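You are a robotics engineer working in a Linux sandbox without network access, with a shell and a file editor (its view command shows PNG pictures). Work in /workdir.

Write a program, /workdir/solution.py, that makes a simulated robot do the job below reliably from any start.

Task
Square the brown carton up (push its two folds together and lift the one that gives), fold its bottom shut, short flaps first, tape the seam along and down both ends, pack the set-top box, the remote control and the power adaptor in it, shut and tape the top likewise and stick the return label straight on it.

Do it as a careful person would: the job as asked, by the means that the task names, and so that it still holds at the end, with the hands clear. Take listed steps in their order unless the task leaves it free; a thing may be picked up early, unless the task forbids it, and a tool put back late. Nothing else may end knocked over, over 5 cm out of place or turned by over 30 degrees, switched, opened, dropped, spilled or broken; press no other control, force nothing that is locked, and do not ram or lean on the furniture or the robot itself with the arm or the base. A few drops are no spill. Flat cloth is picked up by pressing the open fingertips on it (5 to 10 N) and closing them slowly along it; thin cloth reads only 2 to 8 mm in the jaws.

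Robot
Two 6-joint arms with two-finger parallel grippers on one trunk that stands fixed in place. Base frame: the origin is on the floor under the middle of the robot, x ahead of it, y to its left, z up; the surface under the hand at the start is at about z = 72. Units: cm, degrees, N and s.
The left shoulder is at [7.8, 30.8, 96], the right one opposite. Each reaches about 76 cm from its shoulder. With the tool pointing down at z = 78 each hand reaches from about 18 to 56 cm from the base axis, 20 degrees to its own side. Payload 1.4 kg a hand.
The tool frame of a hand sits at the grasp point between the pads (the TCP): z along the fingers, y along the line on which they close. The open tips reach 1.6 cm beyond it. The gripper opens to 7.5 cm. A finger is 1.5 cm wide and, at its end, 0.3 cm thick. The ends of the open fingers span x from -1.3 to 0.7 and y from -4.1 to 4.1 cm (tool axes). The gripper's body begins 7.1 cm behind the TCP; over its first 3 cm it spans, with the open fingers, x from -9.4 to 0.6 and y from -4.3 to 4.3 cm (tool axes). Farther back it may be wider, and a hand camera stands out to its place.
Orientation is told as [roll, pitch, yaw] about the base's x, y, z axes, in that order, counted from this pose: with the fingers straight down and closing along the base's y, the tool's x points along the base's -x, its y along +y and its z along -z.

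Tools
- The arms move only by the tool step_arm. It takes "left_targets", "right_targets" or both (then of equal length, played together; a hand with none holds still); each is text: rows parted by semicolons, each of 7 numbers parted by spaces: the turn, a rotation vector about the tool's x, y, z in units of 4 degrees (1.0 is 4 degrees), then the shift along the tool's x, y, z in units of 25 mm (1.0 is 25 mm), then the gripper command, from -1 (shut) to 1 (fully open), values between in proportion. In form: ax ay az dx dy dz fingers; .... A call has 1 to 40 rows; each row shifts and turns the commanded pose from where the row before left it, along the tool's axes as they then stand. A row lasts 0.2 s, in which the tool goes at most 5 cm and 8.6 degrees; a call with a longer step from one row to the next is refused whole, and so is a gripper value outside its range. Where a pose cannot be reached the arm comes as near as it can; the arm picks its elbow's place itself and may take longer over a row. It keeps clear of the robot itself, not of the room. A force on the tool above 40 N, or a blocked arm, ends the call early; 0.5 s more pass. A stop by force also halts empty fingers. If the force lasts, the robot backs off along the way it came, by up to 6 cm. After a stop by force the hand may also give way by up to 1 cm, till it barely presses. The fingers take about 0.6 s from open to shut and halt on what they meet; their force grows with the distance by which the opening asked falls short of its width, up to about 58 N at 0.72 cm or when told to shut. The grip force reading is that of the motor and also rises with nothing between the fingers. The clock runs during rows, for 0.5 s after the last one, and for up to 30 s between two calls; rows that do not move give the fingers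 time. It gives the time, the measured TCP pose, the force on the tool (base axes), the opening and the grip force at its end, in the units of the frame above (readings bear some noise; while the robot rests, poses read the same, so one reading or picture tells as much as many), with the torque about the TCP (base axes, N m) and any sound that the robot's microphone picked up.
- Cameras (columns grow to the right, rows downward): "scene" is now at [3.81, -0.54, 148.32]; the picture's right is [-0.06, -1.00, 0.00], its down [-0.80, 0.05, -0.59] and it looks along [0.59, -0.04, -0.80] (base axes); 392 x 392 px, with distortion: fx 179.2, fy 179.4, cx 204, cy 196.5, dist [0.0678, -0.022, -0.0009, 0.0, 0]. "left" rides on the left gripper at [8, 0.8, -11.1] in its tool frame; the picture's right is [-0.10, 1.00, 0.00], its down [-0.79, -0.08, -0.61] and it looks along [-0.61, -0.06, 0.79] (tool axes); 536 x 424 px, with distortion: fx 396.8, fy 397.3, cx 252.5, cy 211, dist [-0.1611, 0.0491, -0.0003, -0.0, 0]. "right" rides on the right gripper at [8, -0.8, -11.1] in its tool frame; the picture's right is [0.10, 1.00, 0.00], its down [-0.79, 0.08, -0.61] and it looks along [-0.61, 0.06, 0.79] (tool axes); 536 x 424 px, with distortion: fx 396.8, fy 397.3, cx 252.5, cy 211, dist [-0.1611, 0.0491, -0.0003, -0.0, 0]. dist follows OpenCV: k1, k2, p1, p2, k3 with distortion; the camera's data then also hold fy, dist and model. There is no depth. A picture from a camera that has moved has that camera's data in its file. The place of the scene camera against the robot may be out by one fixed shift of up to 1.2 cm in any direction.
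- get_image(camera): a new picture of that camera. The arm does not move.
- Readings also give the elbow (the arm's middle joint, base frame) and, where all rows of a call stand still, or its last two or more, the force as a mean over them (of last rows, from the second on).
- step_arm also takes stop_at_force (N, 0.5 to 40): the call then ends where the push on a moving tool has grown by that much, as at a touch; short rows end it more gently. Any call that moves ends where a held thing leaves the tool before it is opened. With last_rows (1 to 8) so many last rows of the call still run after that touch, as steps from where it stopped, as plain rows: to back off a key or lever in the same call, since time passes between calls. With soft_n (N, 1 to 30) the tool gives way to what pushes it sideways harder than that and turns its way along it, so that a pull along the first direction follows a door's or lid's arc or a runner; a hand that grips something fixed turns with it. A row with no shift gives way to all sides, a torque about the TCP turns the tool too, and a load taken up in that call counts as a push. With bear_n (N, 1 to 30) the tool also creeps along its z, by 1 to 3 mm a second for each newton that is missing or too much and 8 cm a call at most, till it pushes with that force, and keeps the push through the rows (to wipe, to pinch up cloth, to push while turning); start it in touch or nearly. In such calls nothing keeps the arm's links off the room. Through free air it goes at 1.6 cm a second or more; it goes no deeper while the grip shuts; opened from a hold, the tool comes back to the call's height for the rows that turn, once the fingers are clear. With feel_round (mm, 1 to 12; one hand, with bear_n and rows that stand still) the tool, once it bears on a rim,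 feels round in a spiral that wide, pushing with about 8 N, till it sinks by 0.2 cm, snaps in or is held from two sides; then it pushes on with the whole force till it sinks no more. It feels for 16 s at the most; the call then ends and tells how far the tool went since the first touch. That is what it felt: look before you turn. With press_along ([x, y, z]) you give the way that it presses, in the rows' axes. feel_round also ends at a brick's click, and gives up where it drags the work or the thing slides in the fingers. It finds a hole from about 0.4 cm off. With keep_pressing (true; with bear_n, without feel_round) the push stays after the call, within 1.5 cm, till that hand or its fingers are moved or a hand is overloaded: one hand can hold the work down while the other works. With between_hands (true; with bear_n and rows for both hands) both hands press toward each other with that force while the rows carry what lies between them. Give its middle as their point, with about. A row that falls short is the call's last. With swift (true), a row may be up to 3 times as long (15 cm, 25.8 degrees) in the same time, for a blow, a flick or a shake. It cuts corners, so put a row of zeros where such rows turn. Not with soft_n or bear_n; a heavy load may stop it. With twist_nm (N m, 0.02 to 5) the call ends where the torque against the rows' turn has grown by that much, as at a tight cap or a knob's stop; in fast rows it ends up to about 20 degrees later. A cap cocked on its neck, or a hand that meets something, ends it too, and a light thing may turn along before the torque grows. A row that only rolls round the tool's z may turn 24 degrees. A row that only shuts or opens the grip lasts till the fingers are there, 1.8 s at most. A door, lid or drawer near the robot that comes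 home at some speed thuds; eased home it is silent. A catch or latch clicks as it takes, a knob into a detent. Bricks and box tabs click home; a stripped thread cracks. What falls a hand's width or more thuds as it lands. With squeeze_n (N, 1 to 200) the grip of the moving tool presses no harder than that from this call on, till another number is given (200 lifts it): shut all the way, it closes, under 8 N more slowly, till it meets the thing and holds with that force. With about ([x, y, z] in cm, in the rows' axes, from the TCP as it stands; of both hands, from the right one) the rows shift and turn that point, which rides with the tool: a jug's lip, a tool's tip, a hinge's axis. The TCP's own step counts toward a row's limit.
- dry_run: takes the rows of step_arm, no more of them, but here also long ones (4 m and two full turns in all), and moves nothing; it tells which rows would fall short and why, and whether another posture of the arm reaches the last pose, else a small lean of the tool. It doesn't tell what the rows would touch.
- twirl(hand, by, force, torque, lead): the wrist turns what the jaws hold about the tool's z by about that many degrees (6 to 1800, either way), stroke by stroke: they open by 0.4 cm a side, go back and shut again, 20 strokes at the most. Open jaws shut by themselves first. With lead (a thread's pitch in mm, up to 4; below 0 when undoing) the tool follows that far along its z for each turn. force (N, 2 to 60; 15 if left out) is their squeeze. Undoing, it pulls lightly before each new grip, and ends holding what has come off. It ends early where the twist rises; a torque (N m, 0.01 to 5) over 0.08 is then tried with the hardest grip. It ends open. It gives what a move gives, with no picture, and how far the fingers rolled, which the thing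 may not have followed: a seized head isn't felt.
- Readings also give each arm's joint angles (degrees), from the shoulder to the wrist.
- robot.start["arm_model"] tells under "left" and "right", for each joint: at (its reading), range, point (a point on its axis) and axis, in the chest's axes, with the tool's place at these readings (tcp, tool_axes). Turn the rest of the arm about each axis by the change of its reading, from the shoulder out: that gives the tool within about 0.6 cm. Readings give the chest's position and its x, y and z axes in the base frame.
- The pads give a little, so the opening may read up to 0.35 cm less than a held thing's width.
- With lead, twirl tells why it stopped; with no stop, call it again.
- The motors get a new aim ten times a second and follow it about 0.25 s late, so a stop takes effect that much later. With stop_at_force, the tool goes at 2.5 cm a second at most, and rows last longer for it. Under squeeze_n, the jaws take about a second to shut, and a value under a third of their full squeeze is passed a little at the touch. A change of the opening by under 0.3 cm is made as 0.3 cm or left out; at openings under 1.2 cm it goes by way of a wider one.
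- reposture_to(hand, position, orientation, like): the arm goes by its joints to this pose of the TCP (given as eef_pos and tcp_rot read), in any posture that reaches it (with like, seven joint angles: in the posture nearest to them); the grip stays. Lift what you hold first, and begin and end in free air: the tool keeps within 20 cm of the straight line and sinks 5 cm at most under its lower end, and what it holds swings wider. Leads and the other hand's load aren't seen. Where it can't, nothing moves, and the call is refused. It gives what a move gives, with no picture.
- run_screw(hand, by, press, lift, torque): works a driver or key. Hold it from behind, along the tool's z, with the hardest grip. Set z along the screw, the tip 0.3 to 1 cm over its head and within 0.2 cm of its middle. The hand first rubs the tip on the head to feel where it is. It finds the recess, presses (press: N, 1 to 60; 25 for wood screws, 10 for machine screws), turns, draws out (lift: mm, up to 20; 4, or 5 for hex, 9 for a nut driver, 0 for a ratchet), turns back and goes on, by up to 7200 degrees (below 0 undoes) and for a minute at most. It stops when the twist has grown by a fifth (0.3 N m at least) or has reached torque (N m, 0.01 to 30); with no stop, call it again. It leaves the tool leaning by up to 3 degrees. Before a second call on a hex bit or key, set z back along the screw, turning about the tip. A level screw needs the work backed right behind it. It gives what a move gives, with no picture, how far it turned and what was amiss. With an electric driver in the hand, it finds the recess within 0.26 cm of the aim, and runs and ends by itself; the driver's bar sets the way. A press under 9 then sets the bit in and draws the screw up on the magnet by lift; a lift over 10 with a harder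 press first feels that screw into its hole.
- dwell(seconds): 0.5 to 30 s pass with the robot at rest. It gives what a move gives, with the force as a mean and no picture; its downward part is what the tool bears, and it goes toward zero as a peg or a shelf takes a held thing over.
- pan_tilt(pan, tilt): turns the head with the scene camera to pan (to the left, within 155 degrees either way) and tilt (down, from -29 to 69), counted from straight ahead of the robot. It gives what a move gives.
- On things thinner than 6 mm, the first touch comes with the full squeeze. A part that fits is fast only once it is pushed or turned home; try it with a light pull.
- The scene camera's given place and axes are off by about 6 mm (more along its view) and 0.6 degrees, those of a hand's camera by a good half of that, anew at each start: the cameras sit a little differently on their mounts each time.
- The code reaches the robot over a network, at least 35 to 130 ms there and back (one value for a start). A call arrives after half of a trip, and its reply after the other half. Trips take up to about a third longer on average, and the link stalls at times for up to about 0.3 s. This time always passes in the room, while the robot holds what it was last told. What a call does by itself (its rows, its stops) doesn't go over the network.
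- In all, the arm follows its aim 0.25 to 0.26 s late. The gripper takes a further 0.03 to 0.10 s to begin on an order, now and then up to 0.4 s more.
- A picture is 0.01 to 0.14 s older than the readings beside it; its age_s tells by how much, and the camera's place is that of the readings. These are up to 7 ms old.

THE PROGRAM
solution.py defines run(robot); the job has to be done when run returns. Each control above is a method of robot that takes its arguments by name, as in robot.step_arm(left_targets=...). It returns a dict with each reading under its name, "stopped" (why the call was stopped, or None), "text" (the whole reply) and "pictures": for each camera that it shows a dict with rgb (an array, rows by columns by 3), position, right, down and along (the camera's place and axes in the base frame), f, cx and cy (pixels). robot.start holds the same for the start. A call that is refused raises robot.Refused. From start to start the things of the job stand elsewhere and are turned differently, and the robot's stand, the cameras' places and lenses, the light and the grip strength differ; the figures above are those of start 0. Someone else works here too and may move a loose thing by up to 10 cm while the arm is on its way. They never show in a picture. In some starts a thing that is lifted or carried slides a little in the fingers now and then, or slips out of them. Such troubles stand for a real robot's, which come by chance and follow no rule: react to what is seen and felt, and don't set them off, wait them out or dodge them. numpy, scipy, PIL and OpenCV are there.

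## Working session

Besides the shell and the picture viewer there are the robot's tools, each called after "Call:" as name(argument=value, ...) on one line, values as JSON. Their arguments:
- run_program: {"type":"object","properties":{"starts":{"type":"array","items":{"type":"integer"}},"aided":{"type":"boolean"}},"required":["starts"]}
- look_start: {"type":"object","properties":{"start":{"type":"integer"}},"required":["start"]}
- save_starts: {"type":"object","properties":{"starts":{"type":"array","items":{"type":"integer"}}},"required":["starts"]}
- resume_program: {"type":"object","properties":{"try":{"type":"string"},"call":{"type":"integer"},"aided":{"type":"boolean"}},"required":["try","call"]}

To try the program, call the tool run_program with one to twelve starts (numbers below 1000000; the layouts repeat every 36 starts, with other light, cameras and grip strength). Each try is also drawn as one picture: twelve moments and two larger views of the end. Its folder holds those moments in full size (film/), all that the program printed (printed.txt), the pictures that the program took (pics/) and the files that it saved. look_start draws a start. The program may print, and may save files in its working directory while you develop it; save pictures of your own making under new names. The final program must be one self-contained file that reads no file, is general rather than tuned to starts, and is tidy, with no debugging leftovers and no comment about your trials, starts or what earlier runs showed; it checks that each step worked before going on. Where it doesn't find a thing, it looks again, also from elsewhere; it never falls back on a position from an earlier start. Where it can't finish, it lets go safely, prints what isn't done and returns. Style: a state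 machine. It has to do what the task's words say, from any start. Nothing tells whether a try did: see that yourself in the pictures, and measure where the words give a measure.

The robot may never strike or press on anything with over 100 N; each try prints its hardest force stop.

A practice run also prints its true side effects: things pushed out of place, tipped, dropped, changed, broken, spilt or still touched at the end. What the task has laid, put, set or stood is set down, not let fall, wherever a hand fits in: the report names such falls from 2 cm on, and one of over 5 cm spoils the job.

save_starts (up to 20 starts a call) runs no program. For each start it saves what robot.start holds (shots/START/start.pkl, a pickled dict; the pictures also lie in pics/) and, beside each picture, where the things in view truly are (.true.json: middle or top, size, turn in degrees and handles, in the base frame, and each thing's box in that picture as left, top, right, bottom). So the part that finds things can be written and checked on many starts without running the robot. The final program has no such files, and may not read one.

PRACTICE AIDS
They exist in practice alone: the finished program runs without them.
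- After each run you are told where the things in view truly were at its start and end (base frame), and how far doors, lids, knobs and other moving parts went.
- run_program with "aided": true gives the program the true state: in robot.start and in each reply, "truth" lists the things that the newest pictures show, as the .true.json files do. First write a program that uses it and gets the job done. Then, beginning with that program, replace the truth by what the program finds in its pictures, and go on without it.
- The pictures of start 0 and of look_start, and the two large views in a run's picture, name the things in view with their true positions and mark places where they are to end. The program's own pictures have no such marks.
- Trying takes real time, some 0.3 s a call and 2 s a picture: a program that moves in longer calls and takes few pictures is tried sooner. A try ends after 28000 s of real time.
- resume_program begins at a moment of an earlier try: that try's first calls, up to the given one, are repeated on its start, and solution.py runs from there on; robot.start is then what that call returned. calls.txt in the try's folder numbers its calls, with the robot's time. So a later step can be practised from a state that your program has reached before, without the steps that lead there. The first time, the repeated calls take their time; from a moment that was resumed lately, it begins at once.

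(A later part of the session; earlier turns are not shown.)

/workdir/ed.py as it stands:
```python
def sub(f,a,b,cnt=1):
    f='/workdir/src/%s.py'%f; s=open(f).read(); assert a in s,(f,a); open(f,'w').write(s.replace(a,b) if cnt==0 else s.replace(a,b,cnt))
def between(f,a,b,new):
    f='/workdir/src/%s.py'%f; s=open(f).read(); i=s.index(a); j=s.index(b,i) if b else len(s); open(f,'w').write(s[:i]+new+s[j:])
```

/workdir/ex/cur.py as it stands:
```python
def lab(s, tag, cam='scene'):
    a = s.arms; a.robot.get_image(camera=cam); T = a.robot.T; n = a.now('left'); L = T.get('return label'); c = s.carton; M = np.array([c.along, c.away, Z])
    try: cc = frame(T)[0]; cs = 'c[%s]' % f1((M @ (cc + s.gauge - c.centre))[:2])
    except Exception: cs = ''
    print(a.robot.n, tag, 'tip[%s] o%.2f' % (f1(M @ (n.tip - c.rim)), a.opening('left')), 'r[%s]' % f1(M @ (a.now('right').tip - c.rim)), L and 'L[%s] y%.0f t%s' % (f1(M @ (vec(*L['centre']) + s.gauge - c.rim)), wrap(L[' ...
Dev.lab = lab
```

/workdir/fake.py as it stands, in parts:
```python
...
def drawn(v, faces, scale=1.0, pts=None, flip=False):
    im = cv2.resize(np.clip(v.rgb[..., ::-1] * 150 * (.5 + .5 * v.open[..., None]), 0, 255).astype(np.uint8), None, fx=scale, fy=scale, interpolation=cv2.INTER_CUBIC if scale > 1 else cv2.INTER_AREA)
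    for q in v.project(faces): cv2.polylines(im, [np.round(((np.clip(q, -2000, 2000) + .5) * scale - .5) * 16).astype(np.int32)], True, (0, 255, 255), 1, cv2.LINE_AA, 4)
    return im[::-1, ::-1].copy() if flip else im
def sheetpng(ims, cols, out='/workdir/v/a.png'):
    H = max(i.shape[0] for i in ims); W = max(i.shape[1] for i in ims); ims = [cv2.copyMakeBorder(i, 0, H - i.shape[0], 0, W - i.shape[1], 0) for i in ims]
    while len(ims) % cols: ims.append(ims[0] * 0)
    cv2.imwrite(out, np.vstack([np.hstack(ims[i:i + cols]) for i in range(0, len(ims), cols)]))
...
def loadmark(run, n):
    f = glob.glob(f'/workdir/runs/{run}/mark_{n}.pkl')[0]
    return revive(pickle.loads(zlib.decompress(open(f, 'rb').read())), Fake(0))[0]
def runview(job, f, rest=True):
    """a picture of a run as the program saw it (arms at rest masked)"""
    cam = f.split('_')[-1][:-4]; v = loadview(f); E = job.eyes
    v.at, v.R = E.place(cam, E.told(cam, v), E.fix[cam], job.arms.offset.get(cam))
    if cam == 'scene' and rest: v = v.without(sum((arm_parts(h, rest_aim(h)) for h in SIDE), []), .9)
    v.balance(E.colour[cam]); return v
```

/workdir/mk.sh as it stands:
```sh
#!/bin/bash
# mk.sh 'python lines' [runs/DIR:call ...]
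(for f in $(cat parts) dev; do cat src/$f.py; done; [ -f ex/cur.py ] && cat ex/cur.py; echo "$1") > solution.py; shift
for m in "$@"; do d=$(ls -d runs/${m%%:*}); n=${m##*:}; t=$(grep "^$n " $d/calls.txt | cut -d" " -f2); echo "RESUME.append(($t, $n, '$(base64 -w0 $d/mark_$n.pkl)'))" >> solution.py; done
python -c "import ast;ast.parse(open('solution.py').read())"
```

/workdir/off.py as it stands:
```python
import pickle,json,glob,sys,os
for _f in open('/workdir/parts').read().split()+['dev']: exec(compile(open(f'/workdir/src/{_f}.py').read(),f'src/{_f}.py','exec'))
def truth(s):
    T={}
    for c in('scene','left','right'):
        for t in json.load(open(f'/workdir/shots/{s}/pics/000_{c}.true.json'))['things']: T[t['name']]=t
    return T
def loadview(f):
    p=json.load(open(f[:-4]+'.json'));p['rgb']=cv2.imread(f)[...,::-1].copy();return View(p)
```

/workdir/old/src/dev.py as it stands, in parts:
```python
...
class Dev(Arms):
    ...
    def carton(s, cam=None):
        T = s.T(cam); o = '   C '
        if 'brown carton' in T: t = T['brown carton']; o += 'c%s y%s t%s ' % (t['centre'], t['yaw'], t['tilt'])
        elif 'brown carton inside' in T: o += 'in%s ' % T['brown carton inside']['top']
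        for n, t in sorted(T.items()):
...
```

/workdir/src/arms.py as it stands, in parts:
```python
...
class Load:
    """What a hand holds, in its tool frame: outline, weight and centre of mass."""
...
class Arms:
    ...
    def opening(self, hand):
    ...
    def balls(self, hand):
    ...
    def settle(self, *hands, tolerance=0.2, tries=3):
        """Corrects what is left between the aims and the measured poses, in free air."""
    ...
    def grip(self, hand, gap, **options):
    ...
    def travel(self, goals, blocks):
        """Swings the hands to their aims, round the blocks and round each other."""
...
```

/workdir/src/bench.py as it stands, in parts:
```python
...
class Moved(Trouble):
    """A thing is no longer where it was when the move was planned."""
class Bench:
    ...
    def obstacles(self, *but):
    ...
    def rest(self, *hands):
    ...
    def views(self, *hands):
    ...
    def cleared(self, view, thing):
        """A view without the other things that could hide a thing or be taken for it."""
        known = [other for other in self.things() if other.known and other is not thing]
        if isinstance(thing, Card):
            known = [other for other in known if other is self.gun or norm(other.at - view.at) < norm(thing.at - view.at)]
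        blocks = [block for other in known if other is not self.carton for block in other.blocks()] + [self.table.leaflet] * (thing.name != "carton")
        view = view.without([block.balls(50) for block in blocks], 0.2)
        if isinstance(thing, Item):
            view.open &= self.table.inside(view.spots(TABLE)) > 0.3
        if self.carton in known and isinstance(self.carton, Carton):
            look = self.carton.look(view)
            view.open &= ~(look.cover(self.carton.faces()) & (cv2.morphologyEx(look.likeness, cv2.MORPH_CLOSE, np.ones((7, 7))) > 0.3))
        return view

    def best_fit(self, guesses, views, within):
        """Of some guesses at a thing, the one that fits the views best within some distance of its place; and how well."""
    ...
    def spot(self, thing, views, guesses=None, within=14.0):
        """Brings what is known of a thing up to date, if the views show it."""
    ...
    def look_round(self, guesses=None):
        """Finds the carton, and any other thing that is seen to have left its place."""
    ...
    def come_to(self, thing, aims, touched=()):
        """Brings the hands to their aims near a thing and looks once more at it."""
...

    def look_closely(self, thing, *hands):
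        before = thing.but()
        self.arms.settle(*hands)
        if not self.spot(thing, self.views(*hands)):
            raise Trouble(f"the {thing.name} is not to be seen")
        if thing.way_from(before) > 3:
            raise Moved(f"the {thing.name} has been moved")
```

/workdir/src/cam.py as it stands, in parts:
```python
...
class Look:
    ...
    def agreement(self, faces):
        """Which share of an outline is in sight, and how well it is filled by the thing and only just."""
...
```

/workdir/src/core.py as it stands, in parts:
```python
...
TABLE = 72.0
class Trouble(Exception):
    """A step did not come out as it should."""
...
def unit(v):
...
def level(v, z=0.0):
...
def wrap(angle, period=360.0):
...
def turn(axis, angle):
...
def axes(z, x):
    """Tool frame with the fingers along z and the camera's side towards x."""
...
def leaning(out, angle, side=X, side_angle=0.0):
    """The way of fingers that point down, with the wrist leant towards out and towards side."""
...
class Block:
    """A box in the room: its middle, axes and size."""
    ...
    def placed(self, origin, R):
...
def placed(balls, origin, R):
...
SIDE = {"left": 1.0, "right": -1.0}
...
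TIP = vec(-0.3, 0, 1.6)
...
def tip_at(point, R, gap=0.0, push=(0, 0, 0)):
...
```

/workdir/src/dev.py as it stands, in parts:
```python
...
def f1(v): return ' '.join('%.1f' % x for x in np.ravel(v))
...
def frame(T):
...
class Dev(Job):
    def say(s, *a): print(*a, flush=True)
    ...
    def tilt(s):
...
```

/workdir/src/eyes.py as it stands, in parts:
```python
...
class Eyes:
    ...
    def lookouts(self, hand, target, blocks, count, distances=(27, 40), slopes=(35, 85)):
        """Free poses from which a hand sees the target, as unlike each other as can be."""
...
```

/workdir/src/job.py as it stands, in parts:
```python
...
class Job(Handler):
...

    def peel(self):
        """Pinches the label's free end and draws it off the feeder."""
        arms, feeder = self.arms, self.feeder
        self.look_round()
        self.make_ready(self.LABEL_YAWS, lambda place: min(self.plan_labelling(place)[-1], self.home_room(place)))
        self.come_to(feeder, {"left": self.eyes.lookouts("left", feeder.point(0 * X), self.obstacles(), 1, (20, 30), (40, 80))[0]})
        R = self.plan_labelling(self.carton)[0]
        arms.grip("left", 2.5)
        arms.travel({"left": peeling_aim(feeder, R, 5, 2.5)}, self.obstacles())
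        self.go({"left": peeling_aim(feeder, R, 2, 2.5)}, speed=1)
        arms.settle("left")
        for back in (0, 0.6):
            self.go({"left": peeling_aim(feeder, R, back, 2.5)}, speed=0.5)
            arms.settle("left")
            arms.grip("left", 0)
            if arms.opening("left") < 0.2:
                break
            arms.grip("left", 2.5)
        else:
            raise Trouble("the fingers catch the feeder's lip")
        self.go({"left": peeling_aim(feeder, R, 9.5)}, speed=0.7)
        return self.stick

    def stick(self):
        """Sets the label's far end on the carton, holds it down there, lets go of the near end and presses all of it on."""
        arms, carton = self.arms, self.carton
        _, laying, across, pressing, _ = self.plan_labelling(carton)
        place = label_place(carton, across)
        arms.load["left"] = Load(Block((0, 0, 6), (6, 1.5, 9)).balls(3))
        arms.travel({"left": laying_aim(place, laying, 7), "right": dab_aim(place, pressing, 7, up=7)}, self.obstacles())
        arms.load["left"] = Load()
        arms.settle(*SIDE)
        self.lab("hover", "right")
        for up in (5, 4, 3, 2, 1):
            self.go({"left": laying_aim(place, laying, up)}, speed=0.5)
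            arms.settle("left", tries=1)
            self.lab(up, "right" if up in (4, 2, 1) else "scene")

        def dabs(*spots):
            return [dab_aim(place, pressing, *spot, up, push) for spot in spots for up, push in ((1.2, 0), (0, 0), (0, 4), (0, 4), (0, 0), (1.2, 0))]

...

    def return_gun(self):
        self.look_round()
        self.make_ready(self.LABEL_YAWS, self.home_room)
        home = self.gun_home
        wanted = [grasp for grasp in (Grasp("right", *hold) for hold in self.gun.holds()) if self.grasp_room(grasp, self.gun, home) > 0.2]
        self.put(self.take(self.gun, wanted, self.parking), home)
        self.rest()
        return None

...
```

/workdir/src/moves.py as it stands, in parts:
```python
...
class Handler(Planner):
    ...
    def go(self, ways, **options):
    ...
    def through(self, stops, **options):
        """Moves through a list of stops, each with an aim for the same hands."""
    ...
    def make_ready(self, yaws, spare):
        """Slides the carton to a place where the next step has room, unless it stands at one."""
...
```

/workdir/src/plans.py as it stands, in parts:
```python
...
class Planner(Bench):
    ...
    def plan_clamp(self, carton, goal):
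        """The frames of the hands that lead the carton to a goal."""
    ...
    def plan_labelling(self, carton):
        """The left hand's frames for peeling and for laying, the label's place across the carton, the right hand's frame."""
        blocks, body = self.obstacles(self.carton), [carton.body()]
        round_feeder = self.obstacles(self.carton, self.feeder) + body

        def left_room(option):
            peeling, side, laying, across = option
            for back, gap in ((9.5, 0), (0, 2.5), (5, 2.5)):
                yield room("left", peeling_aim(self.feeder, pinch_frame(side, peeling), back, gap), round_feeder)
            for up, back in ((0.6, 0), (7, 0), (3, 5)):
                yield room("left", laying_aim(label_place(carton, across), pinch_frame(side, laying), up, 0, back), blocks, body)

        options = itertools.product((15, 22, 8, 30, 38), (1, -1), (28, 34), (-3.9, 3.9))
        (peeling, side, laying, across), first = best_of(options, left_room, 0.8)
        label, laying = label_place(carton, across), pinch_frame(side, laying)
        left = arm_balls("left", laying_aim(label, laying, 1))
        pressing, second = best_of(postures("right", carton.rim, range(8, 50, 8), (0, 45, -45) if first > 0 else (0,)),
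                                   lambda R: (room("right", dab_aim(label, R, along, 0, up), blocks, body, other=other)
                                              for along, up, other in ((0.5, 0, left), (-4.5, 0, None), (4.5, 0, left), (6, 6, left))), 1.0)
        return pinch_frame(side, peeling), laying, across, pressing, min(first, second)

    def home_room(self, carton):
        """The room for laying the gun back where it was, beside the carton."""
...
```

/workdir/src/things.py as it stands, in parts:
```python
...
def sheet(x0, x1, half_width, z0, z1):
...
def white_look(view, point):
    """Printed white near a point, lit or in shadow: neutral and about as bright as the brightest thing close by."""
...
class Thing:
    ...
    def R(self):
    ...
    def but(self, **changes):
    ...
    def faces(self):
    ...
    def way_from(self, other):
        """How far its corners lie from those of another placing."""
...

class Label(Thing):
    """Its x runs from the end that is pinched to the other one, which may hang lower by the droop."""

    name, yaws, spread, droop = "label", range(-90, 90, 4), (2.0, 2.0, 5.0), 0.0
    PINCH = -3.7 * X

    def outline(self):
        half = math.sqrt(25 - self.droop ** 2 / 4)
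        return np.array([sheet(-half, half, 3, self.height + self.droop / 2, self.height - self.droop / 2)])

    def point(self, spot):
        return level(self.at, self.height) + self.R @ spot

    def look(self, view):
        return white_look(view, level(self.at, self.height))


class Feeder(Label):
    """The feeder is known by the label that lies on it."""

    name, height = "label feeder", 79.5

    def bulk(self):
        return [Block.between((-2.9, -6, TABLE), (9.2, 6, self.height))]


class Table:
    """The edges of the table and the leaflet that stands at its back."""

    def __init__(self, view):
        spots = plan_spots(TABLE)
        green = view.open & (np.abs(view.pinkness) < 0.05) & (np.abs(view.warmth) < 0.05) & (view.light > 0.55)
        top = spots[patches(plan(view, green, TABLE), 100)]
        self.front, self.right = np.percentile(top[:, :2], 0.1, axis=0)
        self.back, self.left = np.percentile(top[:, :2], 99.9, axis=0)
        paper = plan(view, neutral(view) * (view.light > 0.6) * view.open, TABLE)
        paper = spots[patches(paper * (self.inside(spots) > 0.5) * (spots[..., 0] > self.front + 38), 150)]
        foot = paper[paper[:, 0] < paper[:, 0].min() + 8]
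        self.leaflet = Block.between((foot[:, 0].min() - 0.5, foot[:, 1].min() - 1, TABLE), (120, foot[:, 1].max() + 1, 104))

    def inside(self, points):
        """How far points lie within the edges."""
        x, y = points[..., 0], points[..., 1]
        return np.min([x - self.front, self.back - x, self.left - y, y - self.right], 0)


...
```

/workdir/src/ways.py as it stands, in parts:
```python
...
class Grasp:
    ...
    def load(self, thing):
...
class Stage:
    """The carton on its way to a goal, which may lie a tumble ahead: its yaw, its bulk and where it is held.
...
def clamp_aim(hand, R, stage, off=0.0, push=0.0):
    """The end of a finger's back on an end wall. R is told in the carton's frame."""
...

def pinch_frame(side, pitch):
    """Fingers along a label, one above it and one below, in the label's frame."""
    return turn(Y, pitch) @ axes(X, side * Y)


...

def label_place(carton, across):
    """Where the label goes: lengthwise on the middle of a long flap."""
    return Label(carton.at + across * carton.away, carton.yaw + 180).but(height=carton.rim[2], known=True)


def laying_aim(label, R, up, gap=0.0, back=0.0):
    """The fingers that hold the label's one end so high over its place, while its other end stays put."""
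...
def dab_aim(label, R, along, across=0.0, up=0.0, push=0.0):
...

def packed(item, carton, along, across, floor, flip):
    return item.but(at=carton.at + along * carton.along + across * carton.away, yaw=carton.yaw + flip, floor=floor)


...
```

View /workdir/v/a.png

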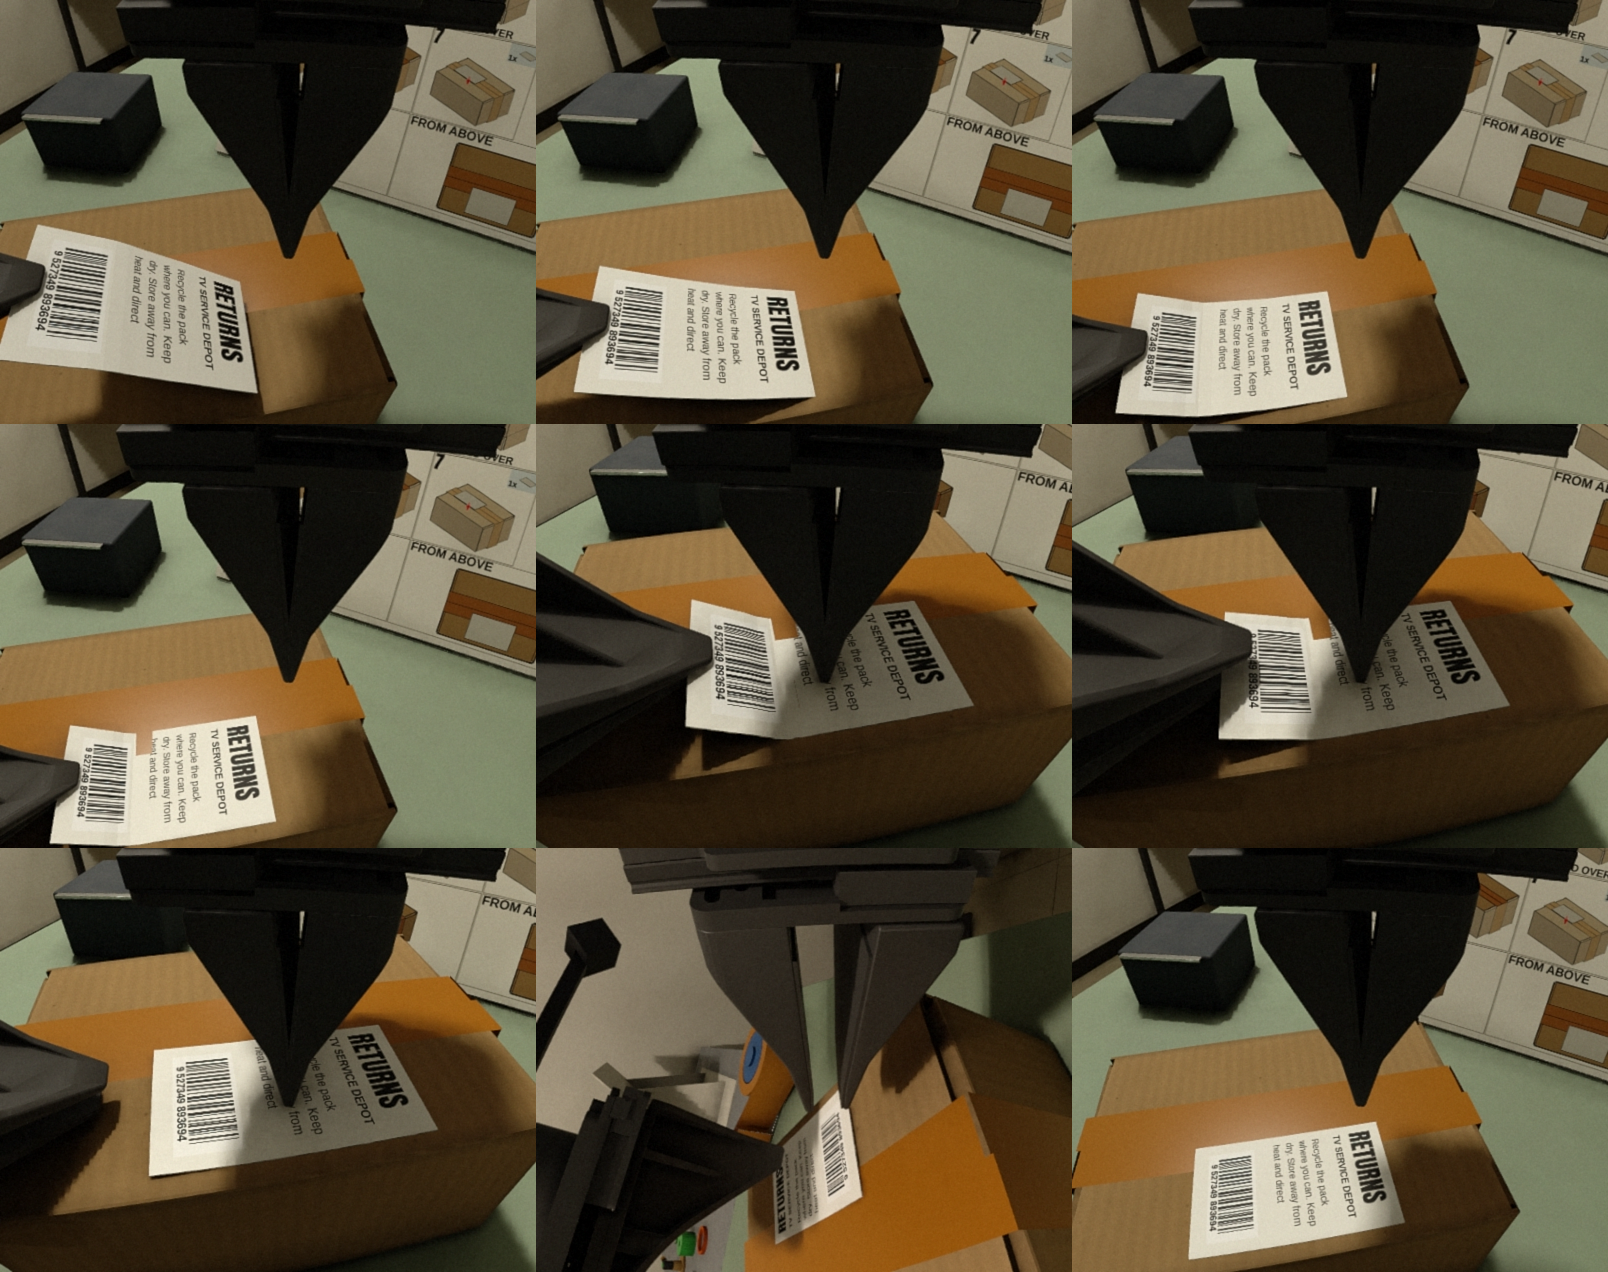

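```bash
cd /workdir && python - <<'E'
from ed import *
between('things','class Label(Thing):','class Table:','''class Label(Thing):
    """Its x runs from the end that is pinched, and may be raised, to the other one."""

    name, spread, raised = "label", (2.0, 2.0, 8.0), 0.0
    yaws = property(lambda self: self.yaw + np.arange(-30, 31, 5.0))
    PINCH = -3.3 * X

    def outline(self):
        return np.array([sheet(-5 + 0.2 * self.raised, -1.7, 3, self.height + self.raised, self.height),
                         sheet(-1.7, 5, 3, self.height, self.height)])

    def point(self, spot):
        return level(self.at, self.height) + self.R @ spot

    def look(self, view):
        return white_look(view, level(self.at, self.height))


class Feeder(Label):
    """The feeder is known by the label that lies on it."""

    name, yaws, height, spread = "label feeder", range(-90, 90, 4), 79.5, (2.0, 2.0, 5.0)

    def outline(self):
        return np.array([sheet(-5, 5, 3, self.height, self.height)])

    def bulk(self):
        return [Block.between((-2.9, -6, TABLE), (9.2, 6, self.height))]


''')
between('ways','def pinch_frame','def label_place','''def pinch_frame(side, slant, pitch):
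    """One finger above a label and one below, in the label's frame."""
    return turn(Y, pitch) @ turn(Z, slant) @ axes(X, side * Y)


def peeling_aim(feeder, R, back, gap=0.0):
    way = unit(R[:, 2] * (1, 0, 1))
    return tip_at(feeder.point(Label.PINCH - 0.6 * abs(R[0, 0]) * X - back * way), feeder.R @ R, gap)


''')
sub('plans','peeling, side, laying, across = option','slant, peeling, side, laying, across = option')
sub('plans','(peeling, side, laying, across), first','(slant, peeling, side, laying, across), first')
sub('plans','itertools.product((15, 22, 8, 30, 38), (1, -1), (28, 34), (-3.9, 3.9))','itertools.product((0, -20, -40), (15, 22, 8, 30), (1, -1), (28, 34), (-3.7, 3.7))')
sub('plans','pinch_frame(side, ','pinch_frame(side, slant, ',0)
between('job','    def peel(self):','    def return_gun','''    def peel(self):
        """Pinches the label's free end and draws it off the feeder."""
        arms, feeder = self.arms, self.feeder
        self.rest()
        self.look_round()
        self.make_ready(self.LABEL_YAWS, lambda place: min(self.plan_labelling(place)[-1], self.home_room(place)))
        self.come_to(feeder, {"left": self.eyes.lookouts("left", feeder.point(0 * X), self.obstacles(), 1, (20, 30), (40, 80))[0]})
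        R, *self.laying, spare = self.plan_labelling(self.carton)
        if spare < -0.8:
            raise Trouble("the label is out of reach")
        arms.grip("left", 2.5)
        arms.travel({"left": peeling_aim(feeder, R, 5, 2.5)}, self.obstacles())
        self.check_unmoved(feeder)
        self.go({"left": peeling_aim(feeder, R, 2.5, 2.5)}, speed=1)
        arms.settle("left")
        for back in (0, 0.6):
            self.go({"left": peeling_aim(feeder, R, back, 2.5)}, speed=0.5)
            arms.settle("left")
            arms.grip("left", 0)
            self.lab("shut")
            if arms.opening("left") < 0.2:
                break
            arms.grip("left", 2.5)
        else:
            raise Trouble("the fingers catch the feeder's lip")
        self.go({"left": peeling_aim(feeder, R, 9.5)}, speed=0.7)
        arms.load["left"] = Load(placed(Block(2.5 * X + Z / -2, (9, 6, 1.5)).balls(3), TIP - R.T @ turn(Y, 0) @ (-2 * X), R.T))
        return self.stick

    def stick(self):
        """Lays the label on the carton, sets it straight, tacks its far end down and lets go of the near one."""
        arms, (laying, across, pressing) = self.arms, self.laying
        hover = label_place(self.carton, across)
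        self.come_to(self.carton, {"left": laying_aim(hover, laying, 8), "right": dab_aim(hover, pressing, 5, up=9)})
        place = label_place(self.carton, across)
        self.label, aim = place.but(raised=1.5), place
        for _ in range(3):
            self.go({"left": laying_aim(aim, laying, 6)}, speed=1)
            arms.settle("left")
            self.go({"left": [laying_aim(aim, laying, up) for up in (4, 3, 2, 1)]}, speed=0.5)
            if not self.spot(self.label, self.views("right"), within=6):
                self.go({"left": laying_aim(aim, laying, 8)}, speed=1)
                arms.load["left"] = Load()
                return self.peel
            self.lab("laid %s %.1f" % (f1(place.R.T @ (self.label.at - place.at)), self.label.yaw - place.yaw))
            if abs(self.label.yaw - place.yaw) < 2.5 and abs((self.label.at - place.at) @ self.carton.away) < 0.6:
                break
            self.go({"left": [laying_aim(aim, laying, up) for up in (2, 4, 6)]}, speed=0.7)
            twist = place.yaw - self.label.yaw
            aim = aim.but(at=place.at + turn(Z, twist) @ (aim.at - self.label.at), yaw=aim.yaw + twist)
        self.go({"right": dab_aim(self.label, pressing, 4, up=2)}, speed=1.5)
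        arms.settle("right")
        self.go({"right": dabs(self.label, pressing, (4, 2.4, 0.6), (0,))[:-2]}, speed=1)
        arms.load["left"] = Load()
        self.go({"left": laying_aim(aim, laying, 1, 1.0)}, hold=3)
        self.go({"left": laying_aim(aim, laying, 1.3, 1.0, 3)}, speed=0.4)
        self.go({"left": laying_aim(aim, laying, 5, 1.0, 5), "right": dab_aim(self.label, pressing, 0.6, up=2)}, speed=1)
        self.label.raised = 0.0
        return self.press

    def press(self):
        """Presses the label on all over."""
        pressing = self.laying[2]
        self.rest("left")
        self.come_to(self.label, {"right": dab_aim(self.label, pressing, 4, up=8)})
        self.go({"right": dab_aim(self.label, pressing, 0, up=2)}, speed=1.5)
        self.go({"right": dabs(self.label, pressing, (0, -1.4, -2.8, -4.2, 1.4, 2.8, 4.2), (0, 2, -2))}, speed=1.2)
        self.go({"right": dab_aim(self.label, pressing, 4, up=8)}, speed=2)
        self.look_closely(self.label, "right")
        self.lab("done")
        if abs(wrap(self.label.yaw - self.carton.yaw, 180)) > 6:
            print("the label sits askew")
        self.rest()
        return self.return_gun

''')
sub('job','''placed(Block(2.5 * X + Z / -2, (9, 6, 1.5)).balls(3), TIP - R.T @ turn(Y, 0) @ (-2 * X), R.T)''','''placed(Block(4.5 * unit(R[:, 2] * (1, 0, 1)), (8, 6, 3)).balls(3), TIP, R.T)''')
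sub('ways','''def packed(item''','''def dabs(label, R, rows, columns):
    """The aims of a fingertip that presses on each spot of a grid in turn."""
    return [dab_aim(label, R, along, across, up, push) for along in rows for across in columns
            for up, push in ((1.2, 0), (0, 0), (0, 6), (0, 6), (0, 0), (1.2, 0))]


def packed(item''')
sub('bench','''    def look_closely(''','''    def check_unmoved(self, thing):
        seen = thing.but()
        if self.spot(seen, self.views()) and seen.way_from(thing) > 2:
            vars(thing).update(vars(seen))
            raise Moved(f"the {thing.name} has been moved")

    def look_closely(''')
E
cat >> ex/cur.py <<'E'
def return_gun(s):
    c = s.carton; s.look_round(); fr, _ = s.plan_clamp(c, c); st = Stage(c, c, 0); st.point = c.centre - 0.8 * Z
    def stop(off=0., push=0., up=0., t=0.):
        st.turn = t; return {h: clamp_aim(h, fr[h], st, off, push).but(up * Z) for h in SIDE}
    fr = {h: turn(X, -60) @ axes(leaning(SIDE[h] * X, 40), Y) for h in SIDE}
    s.arms.travel(stop(3.2, up=2), s.obstacles()); s.through([stop(2), stop(), stop(0, 12), stop(0, 12, 5), stop(0, 12, 5, 75)], speed=1, spin=4, hold=5)
    s.lab('tilted'); s.say(s.tilt()); s.through([stop(0, 12, 5), stop(0, 12), stop(), stop(3)], speed=1, spin=4); s.lab('back')
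Dev.return_gun = return_gun
E
./mk.sh "STOP_AT=[('peel',2),('stick',2),('press',2)]
_lp = Dev.stick
_la = laying_aim
def laying_aim(label, R, *a): return _la(label.but(yaw=label.yaw+9), R, *a)" 070_start14:483;  timeout 500 python t_lab.py 28 5 33
```

```text
28 now -2.2 39.0 -23.0 130 s 1.0 lab 1.0 home 2.5 side 0.7660444431186607 pitch 23 25 3.7 5s
5 now 1.0 45.0 -15.0 130 s 1.0 lab 1.0 home 2.5 side 0.7660444431186607 pitch 23 25 3.7 0s
33 now 0.2 43.0 -17.0 130 s 0.9 lab 0.9 home 2.5 side 0.7660444431186607 pitch 23 25 3.7 1s
```

Call:
resume_program(try="070_start14", call=483, aided=true)

```text
start 14: the program ran to its end; ended at 885 s after 28 calls; force stops 0; side effects: rt label is still touched; picture: runs/078_start14/film.png
truly, at the start (base frame, cm): brown carton middle [41.0, -13.4, 72.2], turned -88.0 degrees; set-top box middle [30.5, 11.8, 73.4], turned 117.0 degrees; brown carton inside top [36.8, -13.5, 79.8], turned -88.0 degrees; remote control middle [44.9, 20.1, 73.0], turned 17.0 degrees; power adaptor middle [47.5, 6.9, 73.5], turned 150.0 degrees; return label middle [62.3, 10.9, 79.5], turned -73.0 degrees; brown carton front bottom flap middle [32.3, -13.7, 72.2], turned to 0.0 degrees (shut 90.0, open 0.0); brown carton left bottom flap middle [32.6, -10.2, 72.8], turned to 0.0 degrees (shut 90.0, open 0.0); brown carton left wall middle [40.8, -9.9, 72.8], turned to 2.0 degrees (shut 90.0, open 0.0); brown carton back bottom flap middle [32.9, -28.7, 73.1], turned to 0.0 degrees (shut 90.0, open 0.0); brown carton back wall middle [41.6, -28.4, 73.1], turned to 178.0 degrees (shut 90.0, open 0.0); brown carton front top flap middle [49.6, -13.0, 72.2], turned to 0.0 degrees (shut 90.0, open 0.0); brown carton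 left top flap middle [49.1, -9.5, 72.8], turned to 0.0 degrees (shut 90.0, open 0.0); brown carton back top flap middle [50.2, -28.0, 73.1], turned to 0.0 degrees (shut 90.0, open 0.0); blue tape gun middle [51.7, -46.1, 74.9], turned -2.0 degrees; label feeder middle [65.4, 11.8, 75.7], turned -73.0 degrees
truly, at the end (base frame, cm): brown carton middle [51.5, -9.5, 77.0], turned -52.0 degrees; return label middle [44.3, -17.6, 87.2], turned -134.0 degrees; brown carton back top flap middle [42.5, -16.8, 81.8], turned to 90.0 degrees (shut 90.0, open 0.0); brown carton left top flap middle [41.1, -8.4, 81.4], turned to 90.3 degrees (shut 90.0, open 0.0); brown carton front top flap middle [48.4, -11.8, 81.8], turned to 90.2 degrees (shut 90.0, open 0.0); brown carton right top flap middle [49.9, -20.2, 81.4], turned to 89.9 degrees (shut 90.0, open 0.0); brown carton back wall middle [39.5, -19.1, 77.0], turned to 91.3 degrees (shut 90.0, open 0.0); brown carton left wall middle [38.7, -5.4, 77.0], turned to 88.7 degrees (shut 90.0, open 0.0); brown carton right wall middle [52.3, -23.2, 77.0], turned to 88.7 degrees (shut 90.0, open 0.0); carton leaflet middle [79.7, -23.5, 85.3], turned -90.0 degrees; blue tape gun middle [33.8, -52.4, 74.9], turned 26.0 degrees; label feeder middle [65.4, 11.8, 75.7], turned -73.0 degrees
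truly, parts that move: brown carton front bottom flap turns from 90 (shut) to 0 (open) degrees: 0 at the start, 0 to 0 on the way, 0 at the end; brown carton left bottom flap turns from 90 (shut) to 0 (open) degrees: 0 at the start, 0 to 0 on the way, 0 at the end; brown carton left wall turns from 90 (shut) to 0 (open) degrees: 2 at the start, 2 to 88.7 on the way, 88.7 at the end; brown carton back bottom flap turns from 90 (shut) to 0 (open) degrees: 0 at the start, 0 to 0 on the way, 0 at the end; brown carton back wall turns from 90 (shut) to 0 (open) degrees: 178 at the start, 91.3 to 178 on the way, 91.3 at the end; brown carton front top flap turns from 90 (shut) to 0 (open) degrees: 0 at the start, 0 to 90.3 on the way, 90.2 at the end; brown carton left top flap turns from 90 (shut) to 0 (open) degrees: 0 at the start, 0 to 90.4 on the way, 90.3 at the end; brown carton back top flap turns from 90 (shut) to 0 (open) degrees: 0 at the start, 0 to 90.1 on the way, 90 at the end
499 shut tip[11.5 25.2 -2.0] o0.04 r[-15.1 -38.4 13.4] L[10.1 28.7 -2.0] y69 t0 c[-0.0 -0.1]
483 peel: T3 @45,-15,128 e[0.1 0.1 0.2 0.8] w89/90 f90,-,90,90
500 stick: T3 @46,-15,127 e[1.1 -0.7 0.2 -0.6] w89/90 f90,90,90,90
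```

```bash
cd /workdir && cat > t_spot.py <<'E'
from fake import *
j=loadmark('078_start14',500)
fs=sorted(glob.glob('runs/078_start14/pics/*.png'),key=lambda f:int(f.split('/')[-1].split('_')[0]))[-5:]
print(fs)
place=label_place(j.carton,-3.7); L=place.but(raised=1.5)
ims=[]
for f in fs:
    v=runview(j,f,False); ims.append(drawn(v,np.r_[L.faces(),j.carton.faces()],1 if 'scene' not in f else 1.08,flip='scene' not in f))
v=runview(j,fs[-1],False); lk=L.look(v); ims.append(cv2.cvtColor((lk.likeness*255).astype(np.uint8)[::-1,::-1],cv2.COLOR_GRAY2BGR))
sheetpng(ims,3)
E
python t_spot.py
```

```text
['runs/078_start14/pics/567_scene.png', 'runs/078_start14/pics/568_left.png', 'runs/078_start14/pics/569_right.png', 'runs/078_start14/pics/572_scene.png', 'runs/078_start14/pics/573_right.png']
```

View /workdir/v/a.png

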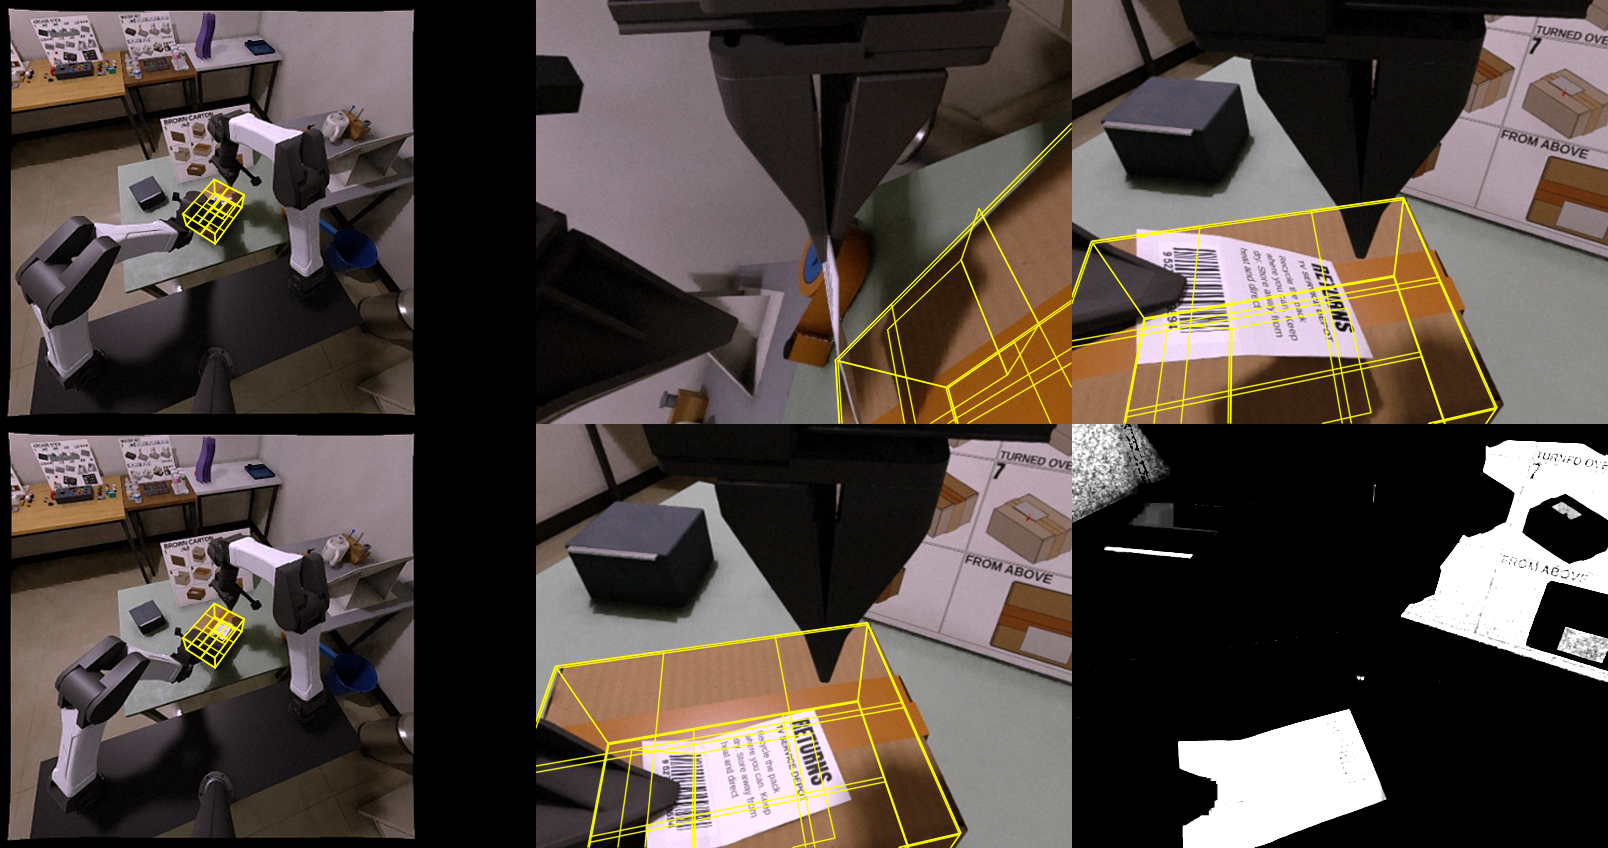

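```bash
cd /workdir && cat >> t_spot.py <<'E'
vs=[j.cleared(runview(j,f,False),L) for f in fs[-2:]]
found,q=j.best_fit([L],vs,6); print(q,found.at-place.at,found.yaw-place.yaw)
ims=[drawn(v,found.faces(),1,flip=k) for k,v in enumerate(vs)]
print([found.look(v).agreement(found.faces()) for v in vs])
sheetpng(ims,2)
E
python t_spot.py
```

```text
['runs/078_start14/pics/567_scene.png', 'runs/078_start14/pics/568_left.png', 'runs/078_start14/pics/569_right.png', 'runs/078_start14/pics/572_scene.png', 'runs/078_start14/pics/573_right.png']
0.8523775373754107 [ 1.42 -0.36  0.  ] -0.2775171393979008
[(np.float64(0.8163265306122449), 0.835928702853566), (np.float64(0.9273027273609629), 0.8669566461388034)]
```

View /workdir/v/a.png

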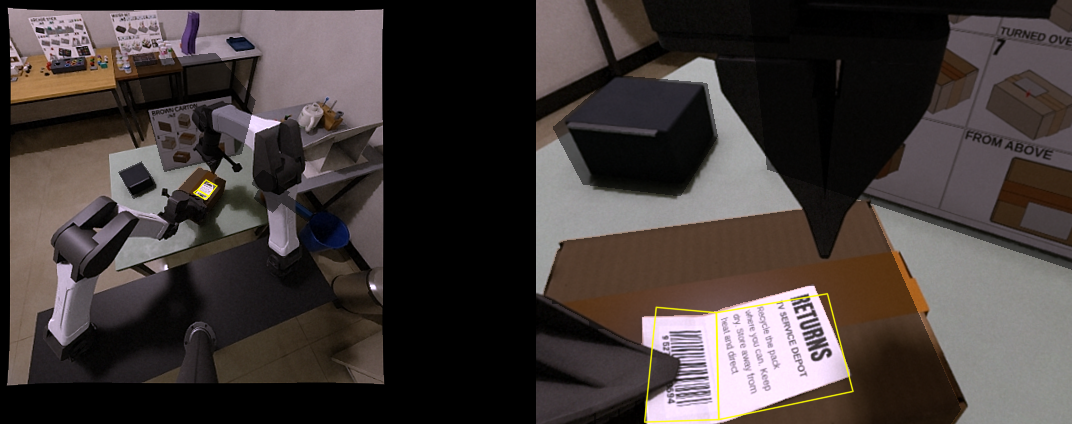

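```bash
cd /workdir && python - <<'E'
from ed import *
sub('bench','if self.carton in known and isinstance(self.carton, Carton):','if self.carton in known and isinstance(self.carton, Carton) and thing.floor == TABLE:')
sub('ways','.but(height=carton.rim[2], known=True)','.but(floor=carton.rim[2], height=carton.rim[2], known=True)')
sub('job','''        self.label, aim = place.but(raised=1.5), place
''','''        self.label, aim, arms.load["left"] = place.but(raised=1.5), place, Load()
''')
sub('job','''                arms.load["left"] = Load()
                return self.peel''','''                return self.peel''')
sub('job','''        arms.load["left"] = Load()
        self.go({"left": laying_aim(aim, laying, 1, 1.0)}, hold=3)''','''        self.go({"left": laying_aim(aim, laying, 1, 1.0)}, hold=3)''')
E
./mk.sh "STOP_AT=[('peel',2),('stick',2),('press',2)]
_lp = Dev.stick
_la = laying_aim
def laying_aim(label, R, *a): return _la(label.but(yaw=label.yaw+9), R, *a)" 078_start14:500; python t_spot.py
```

```text
['runs/078_start14/pics/567_scene.png', 'runs/078_start14/pics/568_left.png', 'runs/078_start14/pics/569_right.png', 'runs/078_start14/pics/572_scene.png', 'runs/078_start14/pics/573_right.png']
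0.827693092606957 [ 1.36 -0.13  0.  ] 7.23026012082488
[(np.float64(0.9959839357429718), 0.7469727755070074), (np.float64(0.9999502561806696), 0.9082096630087826)]
```

Call:
resume_program(try="078_start14", call=500, aided=true)

```text
start 14: the program ran to its end; ended at 1002 s after 57 calls; force stops 0; side effects: rt label is still touched; picture: runs/079_start14/film.png
truly, at the start (base frame, cm): brown carton middle [41.0, -13.4, 72.2], turned -88.0 degrees; set-top box middle [30.5, 11.8, 73.4], turned 117.0 degrees; brown carton inside top [36.8, -13.5, 79.8], turned -88.0 degrees; remote control middle [44.9, 20.1, 73.0], turned 17.0 degrees; power adaptor middle [47.5, 6.9, 73.5], turned 150.0 degrees; return label middle [62.3, 10.9, 79.5], turned -73.0 degrees; brown carton front bottom flap middle [32.3, -13.7, 72.2], turned to 0.0 degrees (shut 90.0, open 0.0); brown carton left bottom flap middle [32.6, -10.2, 72.8], turned to 0.0 degrees (shut 90.0, open 0.0); brown carton left wall middle [40.8, -9.9, 72.8], turned to 2.0 degrees (shut 90.0, open 0.0); brown carton back bottom flap middle [32.9, -28.7, 73.1], turned to 0.0 degrees (shut 90.0, open 0.0); brown carton back wall middle [41.6, -28.4, 73.1], turned to 178.0 degrees (shut 90.0, open 0.0); brown carton front top flap middle [49.6, -13.0, 72.2], turned to 0.0 degrees (shut 90.0, open 0.0); brown carton left top flap middle [49.1, -9.5, 72.8], turned to 0.0 degrees (shut 90.0, open 0.0); brown carton back top flap middle [50.2, -28.0, 73.1], turned to 0.0 degrees (shut 90.0, open 0.0); blue tape gun middle [51.7, -46.1, 74.9], turned -2.0 degrees; label feeder middle [65.4, 11.8, 75.7], turned -73.0 degrees
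truly, at the end (base frame, cm): brown carton middle [50.1, -2.8, 77.0], turned -54.0 degrees; return label middle [41.1, -9.6, 82.0], turned -144.0 degrees; brown carton back top flap middle [41.0, -9.9, 81.8], turned to 89.9 degrees (shut 90.0, open 0.0); brown carton left top flap middle [39.7, -1.5, 81.4], turned to 89.8 degrees (shut 90.0, open 0.0); brown carton back wall middle [37.9, -12.2, 77.0], turned to 91.3 degrees (shut 90.0, open 0.0); brown carton front top flap middle [47.0, -5.1, 81.8], turned to 90.1 degrees (shut 90.0, open 0.0); brown carton left wall middle [37.4, 1.5, 77.0], turned to 88.7 degrees (shut 90.0, open 0.0); brown carton back bottom flap middle [41.0, -9.9, 72.2], turned to 90.0 degrees (shut 90.0, open 0.0); brown carton right wall middle [50.6, -16.5, 77.0], turned to 88.7 degrees (shut 90.0, open 0.0); brown carton front bottom flap middle [47.0, -5.1, 72.2], turned to 89.9 degrees (shut 90.0, open 0.0); brown carton right bottom flap middle [48.3, -13.5, 72.5], turned to 89.7 degrees (shut 90.0, open 0.0); carton leaflet middle [79.7, -23.5, 85.3], turned -90.0 degrees; blue tape gun middle [33.8, -52.4, 74.9], turned 26.0 degrees; label feeder middle [65.4, 11.8, 75.7], turned -73.0 degrees
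truly, parts that move: brown carton front bottom flap turns from 90 (shut) to 0 (open) degrees: 0 at the start, 0 to 89.9 on the way, 89.9 at the end; brown carton left bottom flap turns from 90 (shut) to 0 (open) degrees: 0 at the start, 0 to 0 on the way, 0 at the end; brown carton left wall turns from 90 (shut) to 0 (open) degrees: 2 at the start, 2 to 88.7 on the way, 88.7 at the end; brown carton back bottom flap turns from 90 (shut) to 0 (open) degrees: 0 at the start, 0 to 90 on the way, 90 at the end; brown carton back wall turns from 90 (shut) to 0 (open) degrees: 178 at the start, 91.3 to 178 on the way, 91.3 at the end; brown carton front top flap turns from 90 (shut) to 0 (open) degrees: 0 at the start, 0 to 90.3 on the way, 90.1 at the end; brown carton left top flap turns from 90 (shut) to 0 (open) degrees: 0 at the start, 0 to 90.4 on the way, 89.8 at the end; brown carton back top flap turns from 90 (shut) to 0 (open) degrees: 0 at the start, 0 to 90.1 on the way, 89.9 at the end
516 laid 0.8 1.0 0.0 8.3 tip[2.8 -4.3 1.4] o0.04 r[-4.7 -3.9 9.1] L[-0.9 -3.1 1.0] y9 t1 c[0.1 -0.4]
523 laid -0.3 0.0 0.0 1.0 tip[4.1 -4.5 1.2] o0.04 r[-4.7 -3.9 9.1] L[0.2 -4.1 0.8] y1 t2 c[0.4 -0.4]
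500 stick: T3 @46,-15,127 e[0.6 -0.1 0.2 -0.8] w89/90 f90,90,90,90
550 done tip[66.0 22.1 14.5] o1.01 r[-3.6 -3.8 8.0] L[0.5 -4.1 0.0] y1 t0 c[0.4 -0.5]
530 press: T3 @46,-15,127 e[0.4 0.2 0.2 -0.8] w89/90 f-,90,-,90
555 tilted tip[5.8 1.8 5.9] o0.00 r[-5.9 1.5 -8.8] L[5.7 -1.1 0.0] y0 t0 c[5.6 2.5]
c[43.7 -8.9 77.0] v[-0.0 0.0 1.0] 89/90 f90,90,90,90
557 back tip[9.7 -1.1 0.7] o0.00 r[-14.5 -0.1 -5.5] L[7.0 -0.6 0.0] y-3 t0 c[6.8 3.0]
551 return_gun: T3 @45,-15,129 e[1.9 -7.2 0.2 2.6] w89/90 f90,90,90,90
```

```bash
cd /workdir && sed -i 's/c = s.carton; s.look_round(); fr, _ = s.plan_clamp(c, c);/c = s.carton; s.look_round(); s.lead(c.but(at=vec(45,-17,0),yaw=95)); s.look_round();/' ex/cur.py && ./mk.sh "" 079_start14:551
```

```text
(no output)
```

Call:
resume_program(try="079_start14", call=551, aided=true)

```text
start 14: the program ran to its end; ended at 1023 s after 19 calls; force stops 0; side effects: none; picture: runs/080_start14/film.png
truly, at the start (base frame, cm): brown carton middle [41.0, -13.4, 72.2], turned -88.0 degrees; set-top box middle [30.5, 11.8, 73.4], turned 117.0 degrees; brown carton inside top [36.8, -13.5, 79.8], turned -88.0 degrees; remote control middle [44.9, 20.1, 73.0], turned 17.0 degrees; power adaptor middle [47.5, 6.9, 73.5], turned 150.0 degrees; return label middle [62.3, 10.9, 79.5], turned -73.0 degrees; brown carton front bottom flap middle [32.3, -13.7, 72.2], turned to 0.0 degrees (shut 90.0, open 0.0); brown carton left bottom flap middle [32.6, -10.2, 72.8], turned to 0.0 degrees (shut 90.0, open 0.0); brown carton left wall middle [40.8, -9.9, 72.8], turned to 2.0 degrees (shut 90.0, open 0.0); brown carton back bottom flap middle [32.9, -28.7, 73.1], turned to 0.0 degrees (shut 90.0, open 0.0); brown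 carton back wall middle [41.6, -28.4, 73.1], turned to 178.0 degrees (shut 90.0, open 0.0); brown carton front top flap middle [49.6, -13.0, 72.2], turned to 0.0 degrees (shut 90.0, open 0.0); brown carton left top flap middle [49.1, -9.5, 72.8], turned to 0.0 degrees (shut 90.0, open 0.0); brown carton back top flap middle [50.2, -28.0, 73.1], turned to 0.0 degrees (shut 90.0, open 0.0); blue tape gun middle [51.7, -46.1, 74.9], turned -2.0 degrees; label feeder middle [65.4, 11.8, 75.7], turned -73.0 degrees
truly, at the end (base frame, cm): brown carton middle [47.3, -17.5, 72.2], turned -92.0 degrees; set-top box middle [44.3, -19.4, 79.3], turned 91.0 degrees; brown carton inside top [43.1, -17.3, 79.8], turned -92.0 degrees; return label middle [52.4, -17.8, 83.5], turned -157.0 degrees; brown carton right wall middle [46.9, -28.8, 79.9], turned to 88.7 degrees (shut 90.0, open 0.0); brown carton left wall middle [47.7, -6.4, 79.9], turned to 88.7 degrees (shut 90.0, open 0.0); brown carton right bottom flap middle [42.6, -24.8, 79.9], turned to 89.7 degrees (shut 90.0, open 0.0); brown carton left bottom flap middle [43.2, -10.1, 79.8], turned to 89.7 degrees (shut 90.0, open 0.0); brown carton left top flap middle [52.0, -10.4, 79.8], turned to 89.7 degrees (shut 90.0, open 0.0); brown carton front bottom flap middle [42.5, -17.3, 76.0], turned to 89.9 degrees (shut 90.0, open 0.0); brown carton front top flap middle [52.2, -17.6, 76.0], turned to 90.0 degrees (shut 90.0, open 0.0); brown carton back bottom flap middle [42.5, -17.6, 83.7], turned to 89.9 degrees (shut 90.0, open 0.0); brown carton back top flap middle [52.2, -18.0, 83.7], turned to 89.8 degrees (shut 90.0, open 0.0); brown carton back wall middle [47.3, -17.8, 87.5], turned to 91.3 degrees (shut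 90.0, open 0.0); blue tape gun middle [33.8, -52.4, 74.9], turned 26.0 degrees; label feeder middle [65.4, 11.8, 75.7], turned -73.0 degrees
truly, parts that move: brown carton front bottom flap turns from 90 (shut) to 0 (open) degrees: 0 at the start, 0 to 89.9 on the way, 89.9 at the end; brown carton left bottom flap turns from 90 (shut) to 0 (open) degrees: 0 at the start, 0 to 89.7 on the way, 89.7 at the end; brown carton left wall turns from 90 (shut) to 0 (open) degrees: 2 at the start, 2 to 88.7 on the way, 88.7 at the end; brown carton back bottom flap turns from 90 (shut) to 0 (open) degrees: 0 at the start, 0 to 89.9 on the way, 89.9 at the end; brown carton back wall turns from 90 (shut) to 0 (open) degrees: 178 at the start, 91.3 to 178 on the way, 91.3 at the end; brown carton front top flap turns from 90 (shut) to 0 (open) degrees: 0 at the start, 0 to 90.3 on the way, 90 at the end; brown carton left top flap turns from 90 (shut) to 0 (open) degrees: 0 at the start, 0 to 90.4 on the way, 89.7 at the end; brown carton back top flap turns from 90 (shut) to 0 (open) degrees: 0 at the start, 0 to 90.1 on the way, 89.8 at the end
568 tilted tip[10.9 -0.4 -0.3] o0.00 r[-11.1 3.9 -1.6] L[0.3 7.1 2.3] y-83 t90 c[-0.2 2.1]
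c[46.7 -16.8 80.7] v[1.0 0.2 0.0] 89/90 f90,90,90,90
570 back tip[14.2 0.0 -5.6] o0.00 r[-14.6 0.1 -5.4] L[-1.9 7.1 1.5] y18 t90 c[-1.2 2.0]
551 return_gun: T3 @45,-17,95 e[-2.1 1.0 -2.8 7.5] w89/90 f90,90,90,90
```

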